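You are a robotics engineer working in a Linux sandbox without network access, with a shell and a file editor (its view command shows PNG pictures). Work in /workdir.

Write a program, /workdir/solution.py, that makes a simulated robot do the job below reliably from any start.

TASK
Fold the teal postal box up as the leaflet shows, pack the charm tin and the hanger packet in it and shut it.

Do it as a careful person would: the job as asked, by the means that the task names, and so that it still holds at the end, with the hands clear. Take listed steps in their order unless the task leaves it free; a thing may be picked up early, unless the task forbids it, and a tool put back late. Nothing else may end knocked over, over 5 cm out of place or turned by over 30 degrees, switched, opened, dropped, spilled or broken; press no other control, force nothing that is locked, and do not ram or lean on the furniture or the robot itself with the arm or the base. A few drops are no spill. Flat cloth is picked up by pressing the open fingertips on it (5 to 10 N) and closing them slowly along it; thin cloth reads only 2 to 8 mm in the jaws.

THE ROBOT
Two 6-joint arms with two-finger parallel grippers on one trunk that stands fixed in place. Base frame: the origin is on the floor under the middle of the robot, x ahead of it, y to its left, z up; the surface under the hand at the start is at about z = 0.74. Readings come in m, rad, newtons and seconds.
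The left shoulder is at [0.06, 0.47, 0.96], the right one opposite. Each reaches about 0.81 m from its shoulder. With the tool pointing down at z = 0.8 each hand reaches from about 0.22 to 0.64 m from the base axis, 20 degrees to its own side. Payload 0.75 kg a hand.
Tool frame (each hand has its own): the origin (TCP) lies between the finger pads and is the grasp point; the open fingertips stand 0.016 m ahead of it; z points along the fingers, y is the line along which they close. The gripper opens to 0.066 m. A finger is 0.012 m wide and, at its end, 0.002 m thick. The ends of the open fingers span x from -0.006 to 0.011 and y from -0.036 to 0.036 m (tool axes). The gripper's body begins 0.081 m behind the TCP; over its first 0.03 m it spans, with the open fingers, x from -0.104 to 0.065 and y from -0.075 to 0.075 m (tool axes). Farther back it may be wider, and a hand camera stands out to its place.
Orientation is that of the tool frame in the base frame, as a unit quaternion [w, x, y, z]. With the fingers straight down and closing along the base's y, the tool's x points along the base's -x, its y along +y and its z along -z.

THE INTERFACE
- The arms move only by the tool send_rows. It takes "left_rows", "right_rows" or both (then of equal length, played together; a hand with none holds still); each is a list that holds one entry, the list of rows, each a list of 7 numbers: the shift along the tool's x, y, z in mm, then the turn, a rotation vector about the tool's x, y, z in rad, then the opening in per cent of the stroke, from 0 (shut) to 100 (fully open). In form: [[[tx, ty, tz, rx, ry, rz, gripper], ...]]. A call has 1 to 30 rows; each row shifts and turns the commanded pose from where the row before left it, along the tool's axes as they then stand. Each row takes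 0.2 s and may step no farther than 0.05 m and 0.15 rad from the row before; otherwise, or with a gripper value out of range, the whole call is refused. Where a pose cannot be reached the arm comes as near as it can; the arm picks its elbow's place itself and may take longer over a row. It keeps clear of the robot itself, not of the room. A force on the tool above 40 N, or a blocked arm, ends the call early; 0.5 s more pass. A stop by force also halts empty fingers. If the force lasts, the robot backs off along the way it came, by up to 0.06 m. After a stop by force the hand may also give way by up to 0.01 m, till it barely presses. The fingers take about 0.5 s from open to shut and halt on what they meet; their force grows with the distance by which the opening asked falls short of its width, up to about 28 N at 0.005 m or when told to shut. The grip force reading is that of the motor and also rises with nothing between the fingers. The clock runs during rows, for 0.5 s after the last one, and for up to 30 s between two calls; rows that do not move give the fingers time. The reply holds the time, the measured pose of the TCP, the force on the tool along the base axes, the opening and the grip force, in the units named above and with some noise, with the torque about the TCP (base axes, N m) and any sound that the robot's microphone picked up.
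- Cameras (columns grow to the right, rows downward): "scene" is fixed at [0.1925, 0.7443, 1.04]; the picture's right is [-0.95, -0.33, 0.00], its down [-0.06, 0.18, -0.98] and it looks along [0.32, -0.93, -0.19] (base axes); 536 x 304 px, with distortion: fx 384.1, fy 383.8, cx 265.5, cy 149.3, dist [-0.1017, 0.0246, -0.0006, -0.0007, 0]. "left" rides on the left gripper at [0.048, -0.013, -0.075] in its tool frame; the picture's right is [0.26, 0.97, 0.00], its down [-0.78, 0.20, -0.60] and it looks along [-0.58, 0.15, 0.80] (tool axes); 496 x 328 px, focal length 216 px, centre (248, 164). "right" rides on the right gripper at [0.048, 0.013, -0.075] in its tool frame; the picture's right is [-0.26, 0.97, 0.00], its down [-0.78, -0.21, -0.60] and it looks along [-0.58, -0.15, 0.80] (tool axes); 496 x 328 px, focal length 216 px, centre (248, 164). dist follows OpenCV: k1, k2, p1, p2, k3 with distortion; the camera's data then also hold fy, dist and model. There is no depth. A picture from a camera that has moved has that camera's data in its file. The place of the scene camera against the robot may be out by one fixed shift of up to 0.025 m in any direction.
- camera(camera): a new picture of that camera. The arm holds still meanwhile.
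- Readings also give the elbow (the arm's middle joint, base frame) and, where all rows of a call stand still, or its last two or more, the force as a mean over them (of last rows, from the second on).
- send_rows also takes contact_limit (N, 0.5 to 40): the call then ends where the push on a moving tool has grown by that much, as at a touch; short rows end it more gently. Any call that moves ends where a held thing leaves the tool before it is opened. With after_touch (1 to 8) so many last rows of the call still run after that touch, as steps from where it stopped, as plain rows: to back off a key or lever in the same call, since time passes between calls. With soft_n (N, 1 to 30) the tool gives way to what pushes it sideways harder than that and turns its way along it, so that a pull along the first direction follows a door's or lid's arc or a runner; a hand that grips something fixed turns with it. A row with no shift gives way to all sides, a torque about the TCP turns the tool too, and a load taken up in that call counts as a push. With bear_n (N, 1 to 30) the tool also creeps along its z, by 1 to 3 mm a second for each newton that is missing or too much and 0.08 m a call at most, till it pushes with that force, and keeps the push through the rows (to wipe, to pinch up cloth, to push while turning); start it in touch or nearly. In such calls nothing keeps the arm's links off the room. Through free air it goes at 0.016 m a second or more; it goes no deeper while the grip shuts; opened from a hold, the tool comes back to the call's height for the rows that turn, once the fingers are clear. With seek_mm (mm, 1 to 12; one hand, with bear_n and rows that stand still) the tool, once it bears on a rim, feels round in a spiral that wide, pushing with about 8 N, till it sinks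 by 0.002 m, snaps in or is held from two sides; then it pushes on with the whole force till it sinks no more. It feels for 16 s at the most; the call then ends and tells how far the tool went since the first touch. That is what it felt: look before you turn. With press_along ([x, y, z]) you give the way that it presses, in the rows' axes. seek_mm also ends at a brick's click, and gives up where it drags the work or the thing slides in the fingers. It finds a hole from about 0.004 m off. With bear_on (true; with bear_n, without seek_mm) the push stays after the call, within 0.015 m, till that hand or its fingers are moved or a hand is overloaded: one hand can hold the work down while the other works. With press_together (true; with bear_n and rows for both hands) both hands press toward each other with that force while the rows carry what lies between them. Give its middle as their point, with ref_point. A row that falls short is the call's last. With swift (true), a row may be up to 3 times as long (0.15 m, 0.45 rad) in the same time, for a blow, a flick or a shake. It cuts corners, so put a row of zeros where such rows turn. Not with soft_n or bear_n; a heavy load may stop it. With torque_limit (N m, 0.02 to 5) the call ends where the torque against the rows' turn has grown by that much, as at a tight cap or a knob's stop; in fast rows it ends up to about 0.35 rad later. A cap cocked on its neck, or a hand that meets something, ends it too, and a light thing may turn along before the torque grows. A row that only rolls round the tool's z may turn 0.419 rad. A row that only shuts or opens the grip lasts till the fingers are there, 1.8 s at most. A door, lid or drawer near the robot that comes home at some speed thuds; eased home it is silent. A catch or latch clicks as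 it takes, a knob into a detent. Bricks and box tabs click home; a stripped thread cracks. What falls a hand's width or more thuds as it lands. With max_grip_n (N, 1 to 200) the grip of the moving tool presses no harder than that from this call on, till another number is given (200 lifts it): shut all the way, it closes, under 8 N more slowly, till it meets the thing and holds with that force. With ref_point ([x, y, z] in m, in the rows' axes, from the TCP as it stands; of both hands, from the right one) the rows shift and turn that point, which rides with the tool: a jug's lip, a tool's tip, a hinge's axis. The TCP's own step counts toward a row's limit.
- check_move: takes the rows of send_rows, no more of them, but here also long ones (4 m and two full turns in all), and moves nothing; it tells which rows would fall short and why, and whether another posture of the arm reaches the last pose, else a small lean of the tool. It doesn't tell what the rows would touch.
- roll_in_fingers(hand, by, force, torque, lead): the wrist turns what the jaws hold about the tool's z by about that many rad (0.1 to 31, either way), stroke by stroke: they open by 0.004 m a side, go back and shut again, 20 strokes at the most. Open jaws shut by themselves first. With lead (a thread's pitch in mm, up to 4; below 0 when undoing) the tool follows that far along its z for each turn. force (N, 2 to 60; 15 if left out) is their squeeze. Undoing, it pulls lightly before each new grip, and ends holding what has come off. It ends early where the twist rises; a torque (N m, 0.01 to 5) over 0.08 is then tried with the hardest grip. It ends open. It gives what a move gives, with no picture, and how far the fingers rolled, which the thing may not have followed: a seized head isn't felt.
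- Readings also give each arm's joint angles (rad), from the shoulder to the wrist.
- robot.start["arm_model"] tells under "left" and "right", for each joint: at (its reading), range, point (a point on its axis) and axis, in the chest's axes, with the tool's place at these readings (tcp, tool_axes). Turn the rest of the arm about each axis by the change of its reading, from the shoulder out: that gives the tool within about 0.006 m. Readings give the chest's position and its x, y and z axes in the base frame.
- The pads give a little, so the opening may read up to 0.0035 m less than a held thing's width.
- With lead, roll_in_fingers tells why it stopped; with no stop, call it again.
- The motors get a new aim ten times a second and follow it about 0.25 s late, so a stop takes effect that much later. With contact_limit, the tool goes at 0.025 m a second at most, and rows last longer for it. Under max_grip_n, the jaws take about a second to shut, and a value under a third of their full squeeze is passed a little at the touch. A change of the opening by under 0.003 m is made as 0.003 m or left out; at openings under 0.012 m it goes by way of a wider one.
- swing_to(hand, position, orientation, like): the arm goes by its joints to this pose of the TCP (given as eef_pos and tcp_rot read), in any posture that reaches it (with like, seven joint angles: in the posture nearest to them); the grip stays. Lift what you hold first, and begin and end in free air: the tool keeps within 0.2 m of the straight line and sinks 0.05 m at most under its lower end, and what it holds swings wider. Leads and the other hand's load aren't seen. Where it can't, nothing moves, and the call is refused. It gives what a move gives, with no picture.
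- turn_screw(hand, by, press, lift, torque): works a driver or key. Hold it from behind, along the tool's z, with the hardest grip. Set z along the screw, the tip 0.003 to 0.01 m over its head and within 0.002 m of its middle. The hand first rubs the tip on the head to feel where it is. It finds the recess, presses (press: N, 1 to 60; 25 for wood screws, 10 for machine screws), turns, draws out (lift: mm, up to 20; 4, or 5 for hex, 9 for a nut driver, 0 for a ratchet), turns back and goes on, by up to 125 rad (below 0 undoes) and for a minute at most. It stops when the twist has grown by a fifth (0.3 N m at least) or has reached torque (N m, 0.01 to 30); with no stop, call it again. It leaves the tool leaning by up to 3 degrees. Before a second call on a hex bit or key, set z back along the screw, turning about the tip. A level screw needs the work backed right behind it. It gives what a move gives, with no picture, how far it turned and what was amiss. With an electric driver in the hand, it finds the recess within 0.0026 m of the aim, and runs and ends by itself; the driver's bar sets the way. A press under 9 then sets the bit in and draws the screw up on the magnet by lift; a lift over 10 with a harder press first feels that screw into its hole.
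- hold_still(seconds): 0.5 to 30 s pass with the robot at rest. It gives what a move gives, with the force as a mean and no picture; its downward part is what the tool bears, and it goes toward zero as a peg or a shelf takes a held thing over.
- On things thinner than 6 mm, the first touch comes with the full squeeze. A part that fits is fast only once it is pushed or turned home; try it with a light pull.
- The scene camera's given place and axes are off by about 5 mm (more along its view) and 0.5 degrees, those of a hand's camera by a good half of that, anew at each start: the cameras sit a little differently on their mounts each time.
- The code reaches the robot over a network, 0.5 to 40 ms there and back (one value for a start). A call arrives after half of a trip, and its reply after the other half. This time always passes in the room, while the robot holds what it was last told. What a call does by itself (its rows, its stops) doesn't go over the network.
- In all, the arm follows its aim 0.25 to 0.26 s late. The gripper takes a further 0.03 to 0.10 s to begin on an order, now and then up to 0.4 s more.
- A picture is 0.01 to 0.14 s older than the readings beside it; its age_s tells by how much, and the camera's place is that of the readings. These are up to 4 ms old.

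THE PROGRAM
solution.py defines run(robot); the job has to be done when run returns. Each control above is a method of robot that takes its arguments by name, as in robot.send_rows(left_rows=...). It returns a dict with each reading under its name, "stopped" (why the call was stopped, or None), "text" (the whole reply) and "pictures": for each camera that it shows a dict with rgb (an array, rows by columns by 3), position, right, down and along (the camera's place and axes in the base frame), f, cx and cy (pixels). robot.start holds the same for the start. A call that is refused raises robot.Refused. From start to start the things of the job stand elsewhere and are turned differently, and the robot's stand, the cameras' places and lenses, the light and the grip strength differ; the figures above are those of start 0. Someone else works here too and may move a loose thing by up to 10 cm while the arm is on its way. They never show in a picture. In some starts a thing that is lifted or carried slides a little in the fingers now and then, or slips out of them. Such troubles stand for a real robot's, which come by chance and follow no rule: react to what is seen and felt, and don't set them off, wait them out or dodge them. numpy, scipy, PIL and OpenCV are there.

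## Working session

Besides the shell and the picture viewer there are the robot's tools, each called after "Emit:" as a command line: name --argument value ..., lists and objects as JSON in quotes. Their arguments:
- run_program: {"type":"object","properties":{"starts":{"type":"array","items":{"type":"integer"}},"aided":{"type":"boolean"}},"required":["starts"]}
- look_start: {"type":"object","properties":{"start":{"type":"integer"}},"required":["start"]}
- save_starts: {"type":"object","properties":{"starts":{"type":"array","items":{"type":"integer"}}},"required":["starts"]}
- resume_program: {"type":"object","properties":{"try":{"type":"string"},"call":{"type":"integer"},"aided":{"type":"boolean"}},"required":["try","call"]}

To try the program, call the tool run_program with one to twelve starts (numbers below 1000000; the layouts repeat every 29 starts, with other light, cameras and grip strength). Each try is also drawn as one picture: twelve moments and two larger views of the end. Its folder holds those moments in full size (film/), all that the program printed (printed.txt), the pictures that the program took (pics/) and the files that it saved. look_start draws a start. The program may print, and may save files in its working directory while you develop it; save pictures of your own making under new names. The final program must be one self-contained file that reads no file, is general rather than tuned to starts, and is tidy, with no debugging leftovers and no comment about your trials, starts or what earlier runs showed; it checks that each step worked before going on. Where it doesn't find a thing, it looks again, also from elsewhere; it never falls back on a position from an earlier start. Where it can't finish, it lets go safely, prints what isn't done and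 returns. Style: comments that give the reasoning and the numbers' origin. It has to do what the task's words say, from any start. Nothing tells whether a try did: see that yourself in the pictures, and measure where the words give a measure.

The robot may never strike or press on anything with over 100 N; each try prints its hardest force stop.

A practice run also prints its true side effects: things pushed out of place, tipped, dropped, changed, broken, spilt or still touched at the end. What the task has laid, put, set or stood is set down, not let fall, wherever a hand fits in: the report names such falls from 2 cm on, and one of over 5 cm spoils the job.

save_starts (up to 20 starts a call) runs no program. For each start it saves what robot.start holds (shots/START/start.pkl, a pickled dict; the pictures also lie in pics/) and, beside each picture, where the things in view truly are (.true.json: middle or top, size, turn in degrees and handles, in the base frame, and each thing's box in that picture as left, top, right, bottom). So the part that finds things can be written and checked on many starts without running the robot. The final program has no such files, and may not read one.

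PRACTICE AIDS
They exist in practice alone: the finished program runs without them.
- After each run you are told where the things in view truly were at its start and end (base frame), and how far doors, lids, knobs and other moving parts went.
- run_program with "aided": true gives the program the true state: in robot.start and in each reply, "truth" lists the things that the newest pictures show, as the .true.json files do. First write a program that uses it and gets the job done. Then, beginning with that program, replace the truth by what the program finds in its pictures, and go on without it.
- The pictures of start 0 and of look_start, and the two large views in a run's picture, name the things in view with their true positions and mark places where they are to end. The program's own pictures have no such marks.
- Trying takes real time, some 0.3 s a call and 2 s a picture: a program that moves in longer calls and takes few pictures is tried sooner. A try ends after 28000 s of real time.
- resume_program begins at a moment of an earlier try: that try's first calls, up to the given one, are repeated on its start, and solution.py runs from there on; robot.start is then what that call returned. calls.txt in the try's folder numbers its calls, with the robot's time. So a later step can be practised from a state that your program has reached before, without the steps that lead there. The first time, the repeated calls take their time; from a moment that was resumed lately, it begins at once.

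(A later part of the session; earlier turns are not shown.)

```bash
cd /workdir; ls; wc -l src/*.py tmp/*.py; cat mk.sh
```

```text
mk.sh
pics
runs
shots
show.py
solution.py
src
start0
tmp
  107 src/a_base.py
  181 src/b_model.py
  301 src/c_see.py
  195 src/d_rig.py
   43 src/e_room.py
  366 src/f_job.py
  110 src/z_dev.py
   60 tmp/b_rig0.py
   38 tmp/cal.py
   14 tmp/e.py
   26 tmp/e1.py
   14 tmp/e2.py
   12 tmp/e3.py
   69 tmp/fing.py
   72 tmp/fit0.py
   17 tmp/fk.py
   13 tmp/grid.py
   30 tmp/kin.py
    5 tmp/off.py
   48 tmp/p.py
   17 tmp/rect.py
   18 tmp/t.py
   22 tmp/top.py
   23 tmp/vv.py
 1801 total
cd /workdir; cat src/[a-y]_*.py src/z_dev.py "$@" > solution.py; python3 -c "import ast;ast.parse(open('solution.py').read())"
```

```bash
cd /workdir; cat src/a_base.py src/b_model.py
```

```text
from functools import lru_cache
from itertools import permutations, product

import numpy as np
import cv2
from scipy.spatial.transform import Rotation, Slerp
from scipy.optimize import least_squares
from scipy import ndimage
from scipy.spatial import cKDTree

X, Y, Z = np.eye(3)
HANDS = ("left", "right")
SHOULDER = {"left": np.array([0.06, 0.47, 0.96]), "right": np.array([0.06, -0.47, 0.96])}
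UPPER, FORE, HAND = 0.3058, 0.300, 0.1997
DOWN = np.diag([-1.0, 1.0, -1.0])


def vec(*a):
    return np.array(a, float)


def unit(a):
    return np.asarray(a, float) / np.linalg.norm(a)


def rot(axis, deg):
    return Rotation.from_rotvec(unit(axis) * np.radians(deg)).as_matrix()


def expm(rv):
    return cv2.Rodrigues(np.asarray(rv, float))[0]


def logm(R):
    return Rotation.from_matrix(R).as_rotvec()


def from_quat(q):
    return Rotation.from_quat([q[1], q[2], q[3], q[0]]).as_matrix()


def to_quat(R):
    q = Rotation.from_matrix(R).as_quat()
    return [float(q[3]), float(q[0]), float(q[1]), float(q[2])]


def frame(z, x=None, y=None):
    z = unit(z)
    if x is not None:
        y = unit(np.cross(z, x))
    else:
        y = unit(y - z * np.dot(y, z))
    return np.column_stack([np.cross(y, z), y, z])


def ry(a):
    c, s = np.cos(a), np.sin(a)
    return np.array([[c, 0, s], [0, 1, 0], [-s, 0, c]])


def rz(a):
    c, s = np.cos(a), np.sin(a)
    return np.array([[c, -s, 0], [s, c, 0], [0, 0, 1]])


def rx(a):
    c, s = np.cos(a), np.sin(a)
    return np.array([[1, 0, 0], [0, c, -s], [0, s, c]])


SIGN = {"left": -1.0, "right": 1.0}
KNEE = 0.196


def fk(hand, q, full=False):
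    s = SIGN[hand]
    A = rz(s * q[0])
    elbow = SHOULDER[hand] + A @ ry(q[1] + KNEE) @ Z * UPPER
    B = A @ ry(q[1] + q[2])
    wrist = elbow + B @ Z * FORE
    C = B @ rz(s * q[3]) @ ry(q[4])
    R = C @ rz(s * q[5])
    p = wrist + R[:, 2] * HAND
    if full:
        axes = np.array([s * Z, A[:, 1], A[:, 1], s * B[:, 2], C[:, 1], s * C[:, 2]])
        pts = np.array([SHOULDER[hand], SHOULDER[hand], elbow, wrist, wrist, wrist])
        return p, R, axes, pts
    return p, R


def ik(hand, p, R, flip=False):
    s = SIGN[hand]
    w = p - R[:, 2] * HAND - SHOULDER[hand]
    d = np.linalg.norm(w)
    dd = min(d, UPPER + FORE - 1e-6)
    phi = np.arctan2(w[1], w[0])
    pitch = np.arctan2(np.hypot(w[0], w[1]), w[2])
    a = np.arccos((UPPER**2 + dd**2 - FORE**2) / (2 * UPPER * dd))
    b = np.arccos((FORE**2 + dd**2 - UPPER**2) / (2 * FORE * dd))
    q1 = pitch - a - KNEE
    q2 = pitch + b - q1
    W = (rz(phi) @ ry(q1 + q2)).T @ R
    q4 = np.arccos(np.clip(W[2, 2], -1, 1)) * (-1 if flip else 1)
    k = np.sign(q4) or 1
    q3 = np.arctan2(k * W[1, 2], k * W[0, 2])
    q5 = np.arctan2(k * W[2, 1], -k * W[2, 0])
    return vec(s * phi, q1, q2, s * q3, q4, s * q5), d


# ---------------------------------------------------------------- the box as a chain of panels
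TABLE = 0.740
CARD = 0.0028


def _mirror(half):
    return half + [(-u, v) for u, v in half[::-1]]


def _panels():
    out = {"base": (None, (0, 0), (0, 1), _mirror([(76.5, -54.2), (76.5, 54.2)])),
           "front": ("base", (0, -54.2), (0, -1), _mirror([(77.5, -93.2), (77.5, -54.2)])),
           "top": ("front", (0, -93.2), (0, -1), _mirror([(74, -99.9), (74, -93.2)])),
           "inner": ("top", (0, -99.9), (0, -1), _mirror([(71, -137), (74, -99.9)])),
           "back": ("base", (0, 54.2), (0, 1), _mirror([(76.5, 54.2), (76.5, 93.1)])),
           "lid": ("back", (0, 93.1), (0, 1), _mirror([(72, 93.1), (72, 191.1)])),
           "flap": ("lid", (0, 191.1), (0, 1), _mirror([(66.7, 191.1), (55.5, 221.3)]))}
    for tag, s in (("R", 1), ("L", -1)):
        def own(pts):
            return [(s * u, v) for u, v in pts[::s]]
        out["side" + tag] = ("base", (s * 76.5, 0), (s, 0),
                             own([(76.5, -50.7), (115.5, -50.7), (115.5, 50.7), (76.5, 50.7)]))
        out["fear" + tag] = ("side" + tag, (s * 96.7, -50.7), (0, -1),
                             own([(79.3, -100), (104, -100), (113.8, -81), (113.8, -50.7), (79.3, -50.7)]))
        out["bear" + tag] = ("side" + tag, (s * 96.7, 50.7), (0, 1),
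                             own([(79.3, 50.7), (113.8, 50.7), (113.8, 78), (104, 97), (79.3, 97)]))
        out["wing" + tag] = ("lid", (s * 72, 142), (s, 0),
                             own([(72, 97), (80, 101.5), (89.5, 109.5), (103.8, 133), (103.8, 171.3), (72, 185)]))
    return out


class Panel:
    def __init__(self, name, parent, hinge, outward, outline):
        self.name, self.parent = name, parent
        self.hinge = vec(*hinge, 0) / 1000
        self.outward = vec(*outward, 0)
        self.axis = np.cross(self.outward, Z)
        self.corners = np.array([(u, v, 0) for u, v in outline], float) / 1000
        along = np.roll(self.corners, -1, 0) - self.corners
        self.lengths = np.linalg.norm(along, axis=1)
        self.along = along / self.lengths[:, None]
        self.normals = np.cross(self.along, Z)


PANELS = {name: Panel(name, *data) for name, data in _panels().items()}
HINGES = [name for name in PANELS if name != "base"]


def lineage(name):
    return [] if name == "base" else lineage(PANELS[name].parent) + [name]


class Box:
    """Pose of the floor panel's middle (x, y, z, two small tilts, yaw) and the creases' angles."""

    def __init__(self, x, y, yaw):
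        self.x = np.zeros(6 + len(HINGES))
        self.x[:6] = x, y, TABLE + CARD / 2, 0, 0, yaw

    def copy(self, **angles):
        other = Box(0, 0, 0)
        other.x = self.x.copy()
        for name, deg in angles.items():
            other[name] = deg
        return other

    def __getitem__(self, name):
        return np.degrees(self.x[6 + HINGES.index(name)])

    def __setitem__(self, name, deg):
        self.x[6 + HINGES.index(name)] = np.radians(deg)

    @property
    def R(self):
        return expm(vec(self.x[3], self.x[4], 0)) @ rz(self.x[5])

    def at(self, u, v, w):
        """Base-frame point from millimetres along, across and above the table."""
        return vec(self.x[0], self.x[1], TABLE) + rz(self.x[5]) @ vec(u, v, w) / 1000

    def dir(self, u, v, w):
        return rz(self.x[5]) @ unit(vec(u, v, w))

    def local(self, p):
        return (np.asarray(p) - vec(self.x[0], self.x[1], TABLE)) @ rz(self.x[5]) * 1000

    def frames(self):
        out = {"base": (self.R, self.x[:3])}
        for name, angle in zip(HINGES, self.x[6:]):
            panel = PANELS[name]
            R, t = out[panel.parent]
            turn = expm(panel.axis * angle)
            out[name] = (R @ turn, t + R @ (panel.hinge - turn @ panel.hinge))
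        return out

    def on(self, name, u, v, w=0):
        """Where the point (u, v) of the flat blank now is, w mm off the panel's inner face side."""
        R, t = self.frames()[name]
        return t + R @ vec(u, v, w) / 1000

    def __str__(self):
        return "(%.4f %.4f %.1f) " % (self.x[0], self.x[1], np.degrees(self.x[5])) + " ".join(
            "%s=%.0f" % (n, self[n]) for n in HINGES if abs(self[n]) > 1.5)


def _edge_samples(step=0.005):
    rows = []
    for k, panel in enumerate(PANELS.values()):
        for a, d, n, length in zip(panel.corners, panel.along, panel.normals, panel.lengths):
            count = int(length / step)
            for s in (np.arange(count) + 0.5) / max(count, 1):
                rows.append([k, *(a + d * length * s), *d, *n])
    rows = np.array(rows)
    return rows[:, 0].astype(int), rows[:, 1:4], rows[:, 4:7], rows[:, 7:10]


EDGE_PANEL, EDGE_POINT, EDGE_ALONG, EDGE_OUT = _edge_samples()
MOVES = np.array([[hinge in lineage(name) for hinge in HINGES] for name in PANELS])


def cast(frames, origin, rays, grow=0.0):
    """Nearest panel along each ray (-1: none) and its distance in ray lengths."""
    best = np.full(len(rays), np.inf)
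    which = np.full(len(rays), -1)
    for k, (name, (R, t)) in enumerate(frames.items()):
        panel = PANELS[name]
        o, d = (origin - t) @ R, rays @ R
        normals = np.vstack([panel.normals, Z, -Z])
        limits = np.r_[(panel.normals * panel.corners).sum(1) + grow, CARD / 2, CARD / 2]
        rate = d @ normals.T
        rate[np.abs(rate) < 1e-9] = 1e-9
        s = (limits - normals @ o) / rate
        enter = np.where(rate < 0, s, -np.inf).max(1)
        leave = np.where(rate > 0, s, np.inf).min(1)
        hit = (enter < leave) & (enter > 0) & (enter < best)
        best[hit], which[hit] = enter[hit], k
    return which, best


# ---------------------------------------------------------------- the fingers
def finger(width, side, back=False):
    """Corners of one finger's tapering end in the tool frame; with back, of the whole finger."""
    pts = [(x, y, 16.1) for x in (-1.4, 8.1) for y in (0.1, 2.8)]
    pts += [(x, y, -30) for x in (-17.9, 17.9) for y in (4.55, 21.3)]
    if back:
        pts += [(x, y, -52) for x in (-22, 31) for y in (4.5, 25)]
        pts += [(x, y, -74) for x in (-20, 20) for y in (4.5, 25)]
    pts = np.array(pts) / 1000
    pts[:, 1] = side * (pts[:, 1] + width / 2)
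    return pts


def cuboid(x, y, z):
    return np.array([(a, b, c) for a in x for b in y for c in z]) / 1000


HAND_BODY = [cuboid((-24, 24), (-75, 75), (-112, -74)), cuboid((-104, -20), (-30, 30), (-150, -100)),
             cuboid((20, 65), (-28, 28), (-100, -68)), cuboid((-32, 32), (-35, 35), (-230, -110))]


def skin(corners, step=0.012):
    """Points all over a block whose eight corners are listed as cuboid lists them."""
    block = corners.reshape(2, 2, 2, 3)
    counts = [int(np.linalg.norm(np.diff(block, axis=k), axis=-1).max() / step) + 2 for k in range(3)]
    s = np.stack(np.meshgrid(*(np.linspace(0, 1, n) for n in counts)), -1).reshape(-1, 3)
    s = s[((s == 0) | (s == 1)).any(1)]
    return np.einsum("ni,nj,nk,ijkc->nc", *(np.column_stack([1 - t, t]) for t in s.T), block)


BODY_SKIN = np.vstack([skin(part) for part in HAND_BODY])


@lru_cache(maxsize=None)
def _shut_finger_skin(side, step):
    return np.vstack([skin(finger(0, side, True)[k:k + 8], step if k == 0 else 0.008) for k in (0, 4, 8)])


def finger_skin(width, sides=(-1, 1), step=0.006):
    return np.vstack([_shut_finger_skin(s, step) + Y * s * width / 2 for s in sides])
```

```bash
cd /workdir; cat src/d_rig.py src/e_room.py
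```

```text
# ---------------------------------------------------------------- moving the arms
STROKE = 0.066
STIFFNESS = vec(100, 320, 240, 25, 130, 25)


def between(a, b, s):
    return a[0] + (b[0] - a[0]) * s, a[1] @ expm(logm(a[1].T @ b[1]) * s)


class Arm:
    def __init__(self, hand):
        self.hand = hand
        # Joint friction leaves waist, shoulder and elbow behind their aim: [when turning down, when turning up].
        self.lags = np.radians([[0.1, -0.05], [0.95, -0.5], [0.3, -0.4]])
        self.lag = np.zeros(3)
        self.run = np.zeros(3)
        self.turn_trim = np.zeros(3)
        self.push = np.zeros(3)
        self.pushing = np.zeros(3)


class Rig:
    def __init__(self, robot):
        self.robot, self.reading = robot, robot.start
        self.eyes = Eyes()
        self.arms = {h: Arm(h) for h in HANDS}
        for h, arm in self.arms.items():
            arm.width = self.width(h)
            self.resync(h)

    def read(self, hand):
        return np.array(self.reading[hand + "_eef_pos"]), from_quat(self.reading[hand + "_tcp_rot"])

    def joints(self, hand):
        return np.delete(self.reading[hand + "_joint angles"], 2)

    def width(self, hand):
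        return self.reading[hand + "_grip_width"]

    def pose(self, hand):
        return self.eyes.true_pose(hand, *self.read(hand), self.joints(hand))

    def resync(self, hand):
        arm = self.arms[hand]
        arm.command, arm.q = self.read(hand), self.joints(hand)
        arm.aim = self.pose(hand)
        arm.lag, arm.run, arm.push, arm.pushing = np.zeros((4, 3))

    def _command(self, hand, pose):
        """The pose to ask for so that the hand truly comes to rest at pose."""
        arm = self.arms[hand]
        q = min((ik(hand, *pose, flip)[0] - self.eyes.offsets(hand) for flip in (False, True)),
                key=lambda q: np.abs(q - arm.q).sum())
        dq = (q - arm.q)[:3]
        arm.run = np.where(arm.run * dq > 0, arm.run + dq, np.where(np.abs(dq) > 2e-4, dq, arm.run))
        arm.lag += (np.where(dq > 0, arm.lags[:, 1], arm.lags[:, 0]) - arm.lag) * np.minimum(1, np.abs(dq) / 0.002)
        arm.q, arm.aim = q, pose
        q = q.copy()
        q[:3] -= arm.lag
        change = arm.push - arm.pushing
        arm.pushing = arm.pushing + change * min(1, 3 / (np.linalg.norm(change) + 1e-9))
        p, R, axes, points = fk(hand, q, True)
        q += np.cross(axes, p + R[:, 2] * 0.016 - points) @ arm.pushing / STIFFNESS
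        p, R = fk(hand, q)
        return p, expm(arm.turn_trim) @ R

    def play(self, paths, widths=None, pushes=None, **options):
        """Run the hands along lists of true poses, one row each. False if the robot stopped early."""
        count = len(next(iter(paths.values())))
        widths = {h: np.broadcast_to((widths or {}).get(h, self.arms[h].width), count) for h in paths}
        pushes = {h: np.broadcast_to((pushes or {}).get(h, self.arms[h].push), (count, 3)) for h in paths}
        extra = max(0, max(self.ramp(h) for h in paths) - count)
        pushes = {h: np.pad(f, ((0, extra), (0, 0)), "edge") for h, f in pushes.items()}
        paths = {h: path + path[-1:] * extra for h, path in paths.items()}
        widths = {h: np.pad(w, (0, extra), "edge") for h, w in widths.items()}
        count += extra
        for first in range(0, count, 30):
            rows = {}
            for h, path in paths.items():
                arm, out = self.arms[h], []
                for pose, arm.width, arm.push in list(zip(path, widths[h], pushes[h]))[first:first + 30]:
                    (p0, R0), (p1, R1) = arm.command, self._command(h, pose)
                    need = max(np.linalg.norm(p1 - p0) / 0.049, np.linalg.norm(logm(R0.T @ R1)) / 0.149)
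                    arm.command = p1, R1 = between((p0, R0), (p1, R1), 1 / max(1, need))
                    opening = np.clip(100 * arm.width / STROKE, 0, 100)
                    out.append([float(v) for v in (*(R0.T @ (p1 - p0) * 1000), *logm(R0.T @ R1), opening)])
                rows[h + "_rows"] = [out]
            self.reading = self.call("send_rows", **rows, **options)
            if self.reading["stopped"] or "out of reach" in self.reading["text"]:
                for h in paths:
                    self.resync(h)
                return False
        return True

    def ramp(self, hand):
        return int(np.ceil(np.linalg.norm(self.arms[hand].push - self.arms[hand].pushing) / 3 - 1e-6))

    def bear(self, pushes):
        """Change the forces that the hands put on what they touch, without moving them."""
        for h, push in pushes.items():
            self.arms[h].push = push
        return self.play({h: [self.arms[h].aim] for h in pushes})

    def call(self, name, **args):
        return getattr(self.robot, name)(**args)

    def move(self, ways, step=0.025, turn=0.11, widths=None, rows=1, **options):
        """Go through each hand's list of poses in straight lines, at most step m and turn rad a row."""
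        ways = {h: [self.arms[h].aim] + (w if isinstance(w, list) else [w]) for h, w in ways.items()}
        paths = {h: [] for h in ways}
        for i in range(len(next(iter(ways.values()))) - 1):
            count = max(rows, *(int(np.ceil(max(np.linalg.norm(w[i + 1][0] - w[i][0]) / step,
                                                np.linalg.norm(logm(w[i][1].T @ w[i + 1][1])) / turn)))
                                for w in ways.values()))
            for h, w in ways.items():
                paths[h] += [between(w[i], w[i + 1], (k + 1) / count) for k in range(count)]
        return self.play(paths, widths, **options)

    def route(self, hand, pose):
        """Poses along the straight line in joint space, which stays clear of the wrist's singular stretch."""
        start, end = self.arms[hand].q + self.eyes.offsets(hand), ik(hand, *pose)[0]
        count = int(np.abs(end - start).max() / 0.25) + 2
        return [fk(hand, start + (end - start) * (k + 1) / count) for k in range(count)]

    def travel(self, poses, widths=None):
        routes = {h: self.route(h, pose) for h, pose in poses.items()}
        count = max(len(r) for r in routes.values())
        return self.move({h: r + r[-1:] * (count - len(r)) for h, r in routes.items()}, 0.035, 0.12, widths)

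    def error(self, hand):
        return self.pose(hand)[0] - self.arms[hand].aim[0]

    def force(self, hand):
        """The force that the fingertips put on what they touch, from how far the joints' springs are drawn."""
        p, R, axes, points = fk(hand, self.joints(hand), True)
        J = np.cross(axes, p + R[:, 2] * 0.016 - points)
        return self.arms[hand].pushing - np.linalg.solve((J.T / STIFFNESS) @ J, tip_of(self.pose(hand)) - tip_of(self.arms[hand].aim))

    def learn(self, hand):
        """In free air, what is left between command and reading is the friction's doing."""
        arm = self.arms[hand]
        p, R = self.read(hand)
        _, _, axes, points = fk(hand, self.joints(hand), True)
        lag = np.linalg.solve(np.cross(axes[:3], p - points[:3]).T, p - arm.command[0])
        arm.turn_trim -= 0.5 * logm(self.pose(hand)[1] @ arm.aim[1].T)
        arm.turn_trim = np.clip(arm.turn_trim, -0.04, 0.04)
        for j in range(3):
            change = lag[j] - arm.lag[j]
            if abs(arm.run[j]) > 0.003:
                side = int(arm.run[j] > 0)
                arm.lags[j, side] += 0.7 * (lag[j] - arm.lags[j, side])
            else:
                arm.lags[j] += 0.3 * change
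            if j == 0:
                arm.lags[0] = arm.lags[0].mean() + np.radians([0.07, -0.07])
        arm.lags[:, 0] = np.maximum(arm.lags[:, 0], arm.lags[:, 1])
        arm.lag = lag
        arm.q = arm.q.copy()
        arm.q[:3] += np.linalg.solve(np.cross(axes[:3], p - points[:3]).T, self.error(hand))

    def settle(self, *hands, within=0.001, tries=4):
        for _ in range(tries):
            off = [h for h in hands if np.linalg.norm(self.error(h)) > within]
            if not off:
                return True
            for h in off:
                self.learn(h)
            self.play({h: [self.arms[h].aim] for h in off})
        return all(np.linalg.norm(self.error(h)) < 2 * within for h in hands)

    def grip(self, hand, width, **options):
        return self.play({hand: [self.arms[hand].aim] * 2}, {hand: width}, **options)

    def look(self, camera):
        return View(camera, self.call("camera", camera=camera)["pictures"][camera], self.reading)


def tip_pose(point, R, width=0.0, side=0):
    """The tool pose that puts a fingertip's inner edge (side -1 or 1; 0: the shut pair's end) at point."""
    return point - R @ vec(0.0034, side * width / 2, 0.0161), R


def tip_of(pose, width=0.0, side=0):
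    return pose[0] + pose[1] @ vec(0.0034, side * width / 2, 0.0161)


def lowest(R, width):
    """How far the fingers' lowest corner lies under the tool's origin."""
    return -min((finger(width, s, True) @ R[2]).min() for s in (-1, 1))


def lowest_of_tip(R):
    return -(R @ vec(0.0034, 0, 0.0161))[2]


# ---------------------------------------------------------------- room to move
LIMITS = np.array([[-3.05, -1.82, 0.035, -3.05, 0.2, -3.05], [3.05, 1.22, 3.1, 3.05, 2.2, 3.05]])
STAND = 0.165, 0.835


def hand_points(pose, width):
    return pose[0] + np.vstack([BODY_SKIN, finger_skin(width)]) @ pose[1].T


def gap_to_box(points, box, skip=()):
    gaps = [1.0]
    for name, (R, t) in box.frames().items():
        if name in skip:
            continue
        panel, q = PANELS[name], (points - t) @ R
        aside = (q @ panel.normals.T - (panel.normals * panel.corners).sum(1)).max(1)
        gaps.append(np.hypot(np.maximum(aside, 0), q[:, 2]).min() - CARD / 2)
    return min(gaps)


def gap_to_stand(points):
    return np.maximum(points[:, 0] - STAND[0], points[:, 2] - STAND[1]).min()


def joint_margin(hand, pose):
    """Least distance of a joint from its end in rad; a nearly stretched arm counts as one at its end."""
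    q, reach = ik(hand, *pose)
    return min((q - LIMITS[0]).min(), (LIMITS[1] - q).min(), (UPPER + FORE - reach) * 10)


def gap_between(points, others):
    return cKDTree(others).query(points)[0].min()


def touching(box, name, point, R, width, sides):
    """The tool pose in which these fingers touch the panel's outer face, their tip over point (u, v)."""
    panel, (A, t) = PANELS[name], box.frames()[name]
    p = tip_pose(box.on(name, *point), R, width, sides[0] if len(sides) == 1 else 0)[0]
    q = (p + finger_skin(width, sides, 0.0015) @ R.T - t) @ A
    over = (q @ panel.normals.T <= (panel.normals * panel.corners).sum(1)).all(1)
    return p - A[:, 2] * (q[over, 2].max() + CARD / 2), R
```

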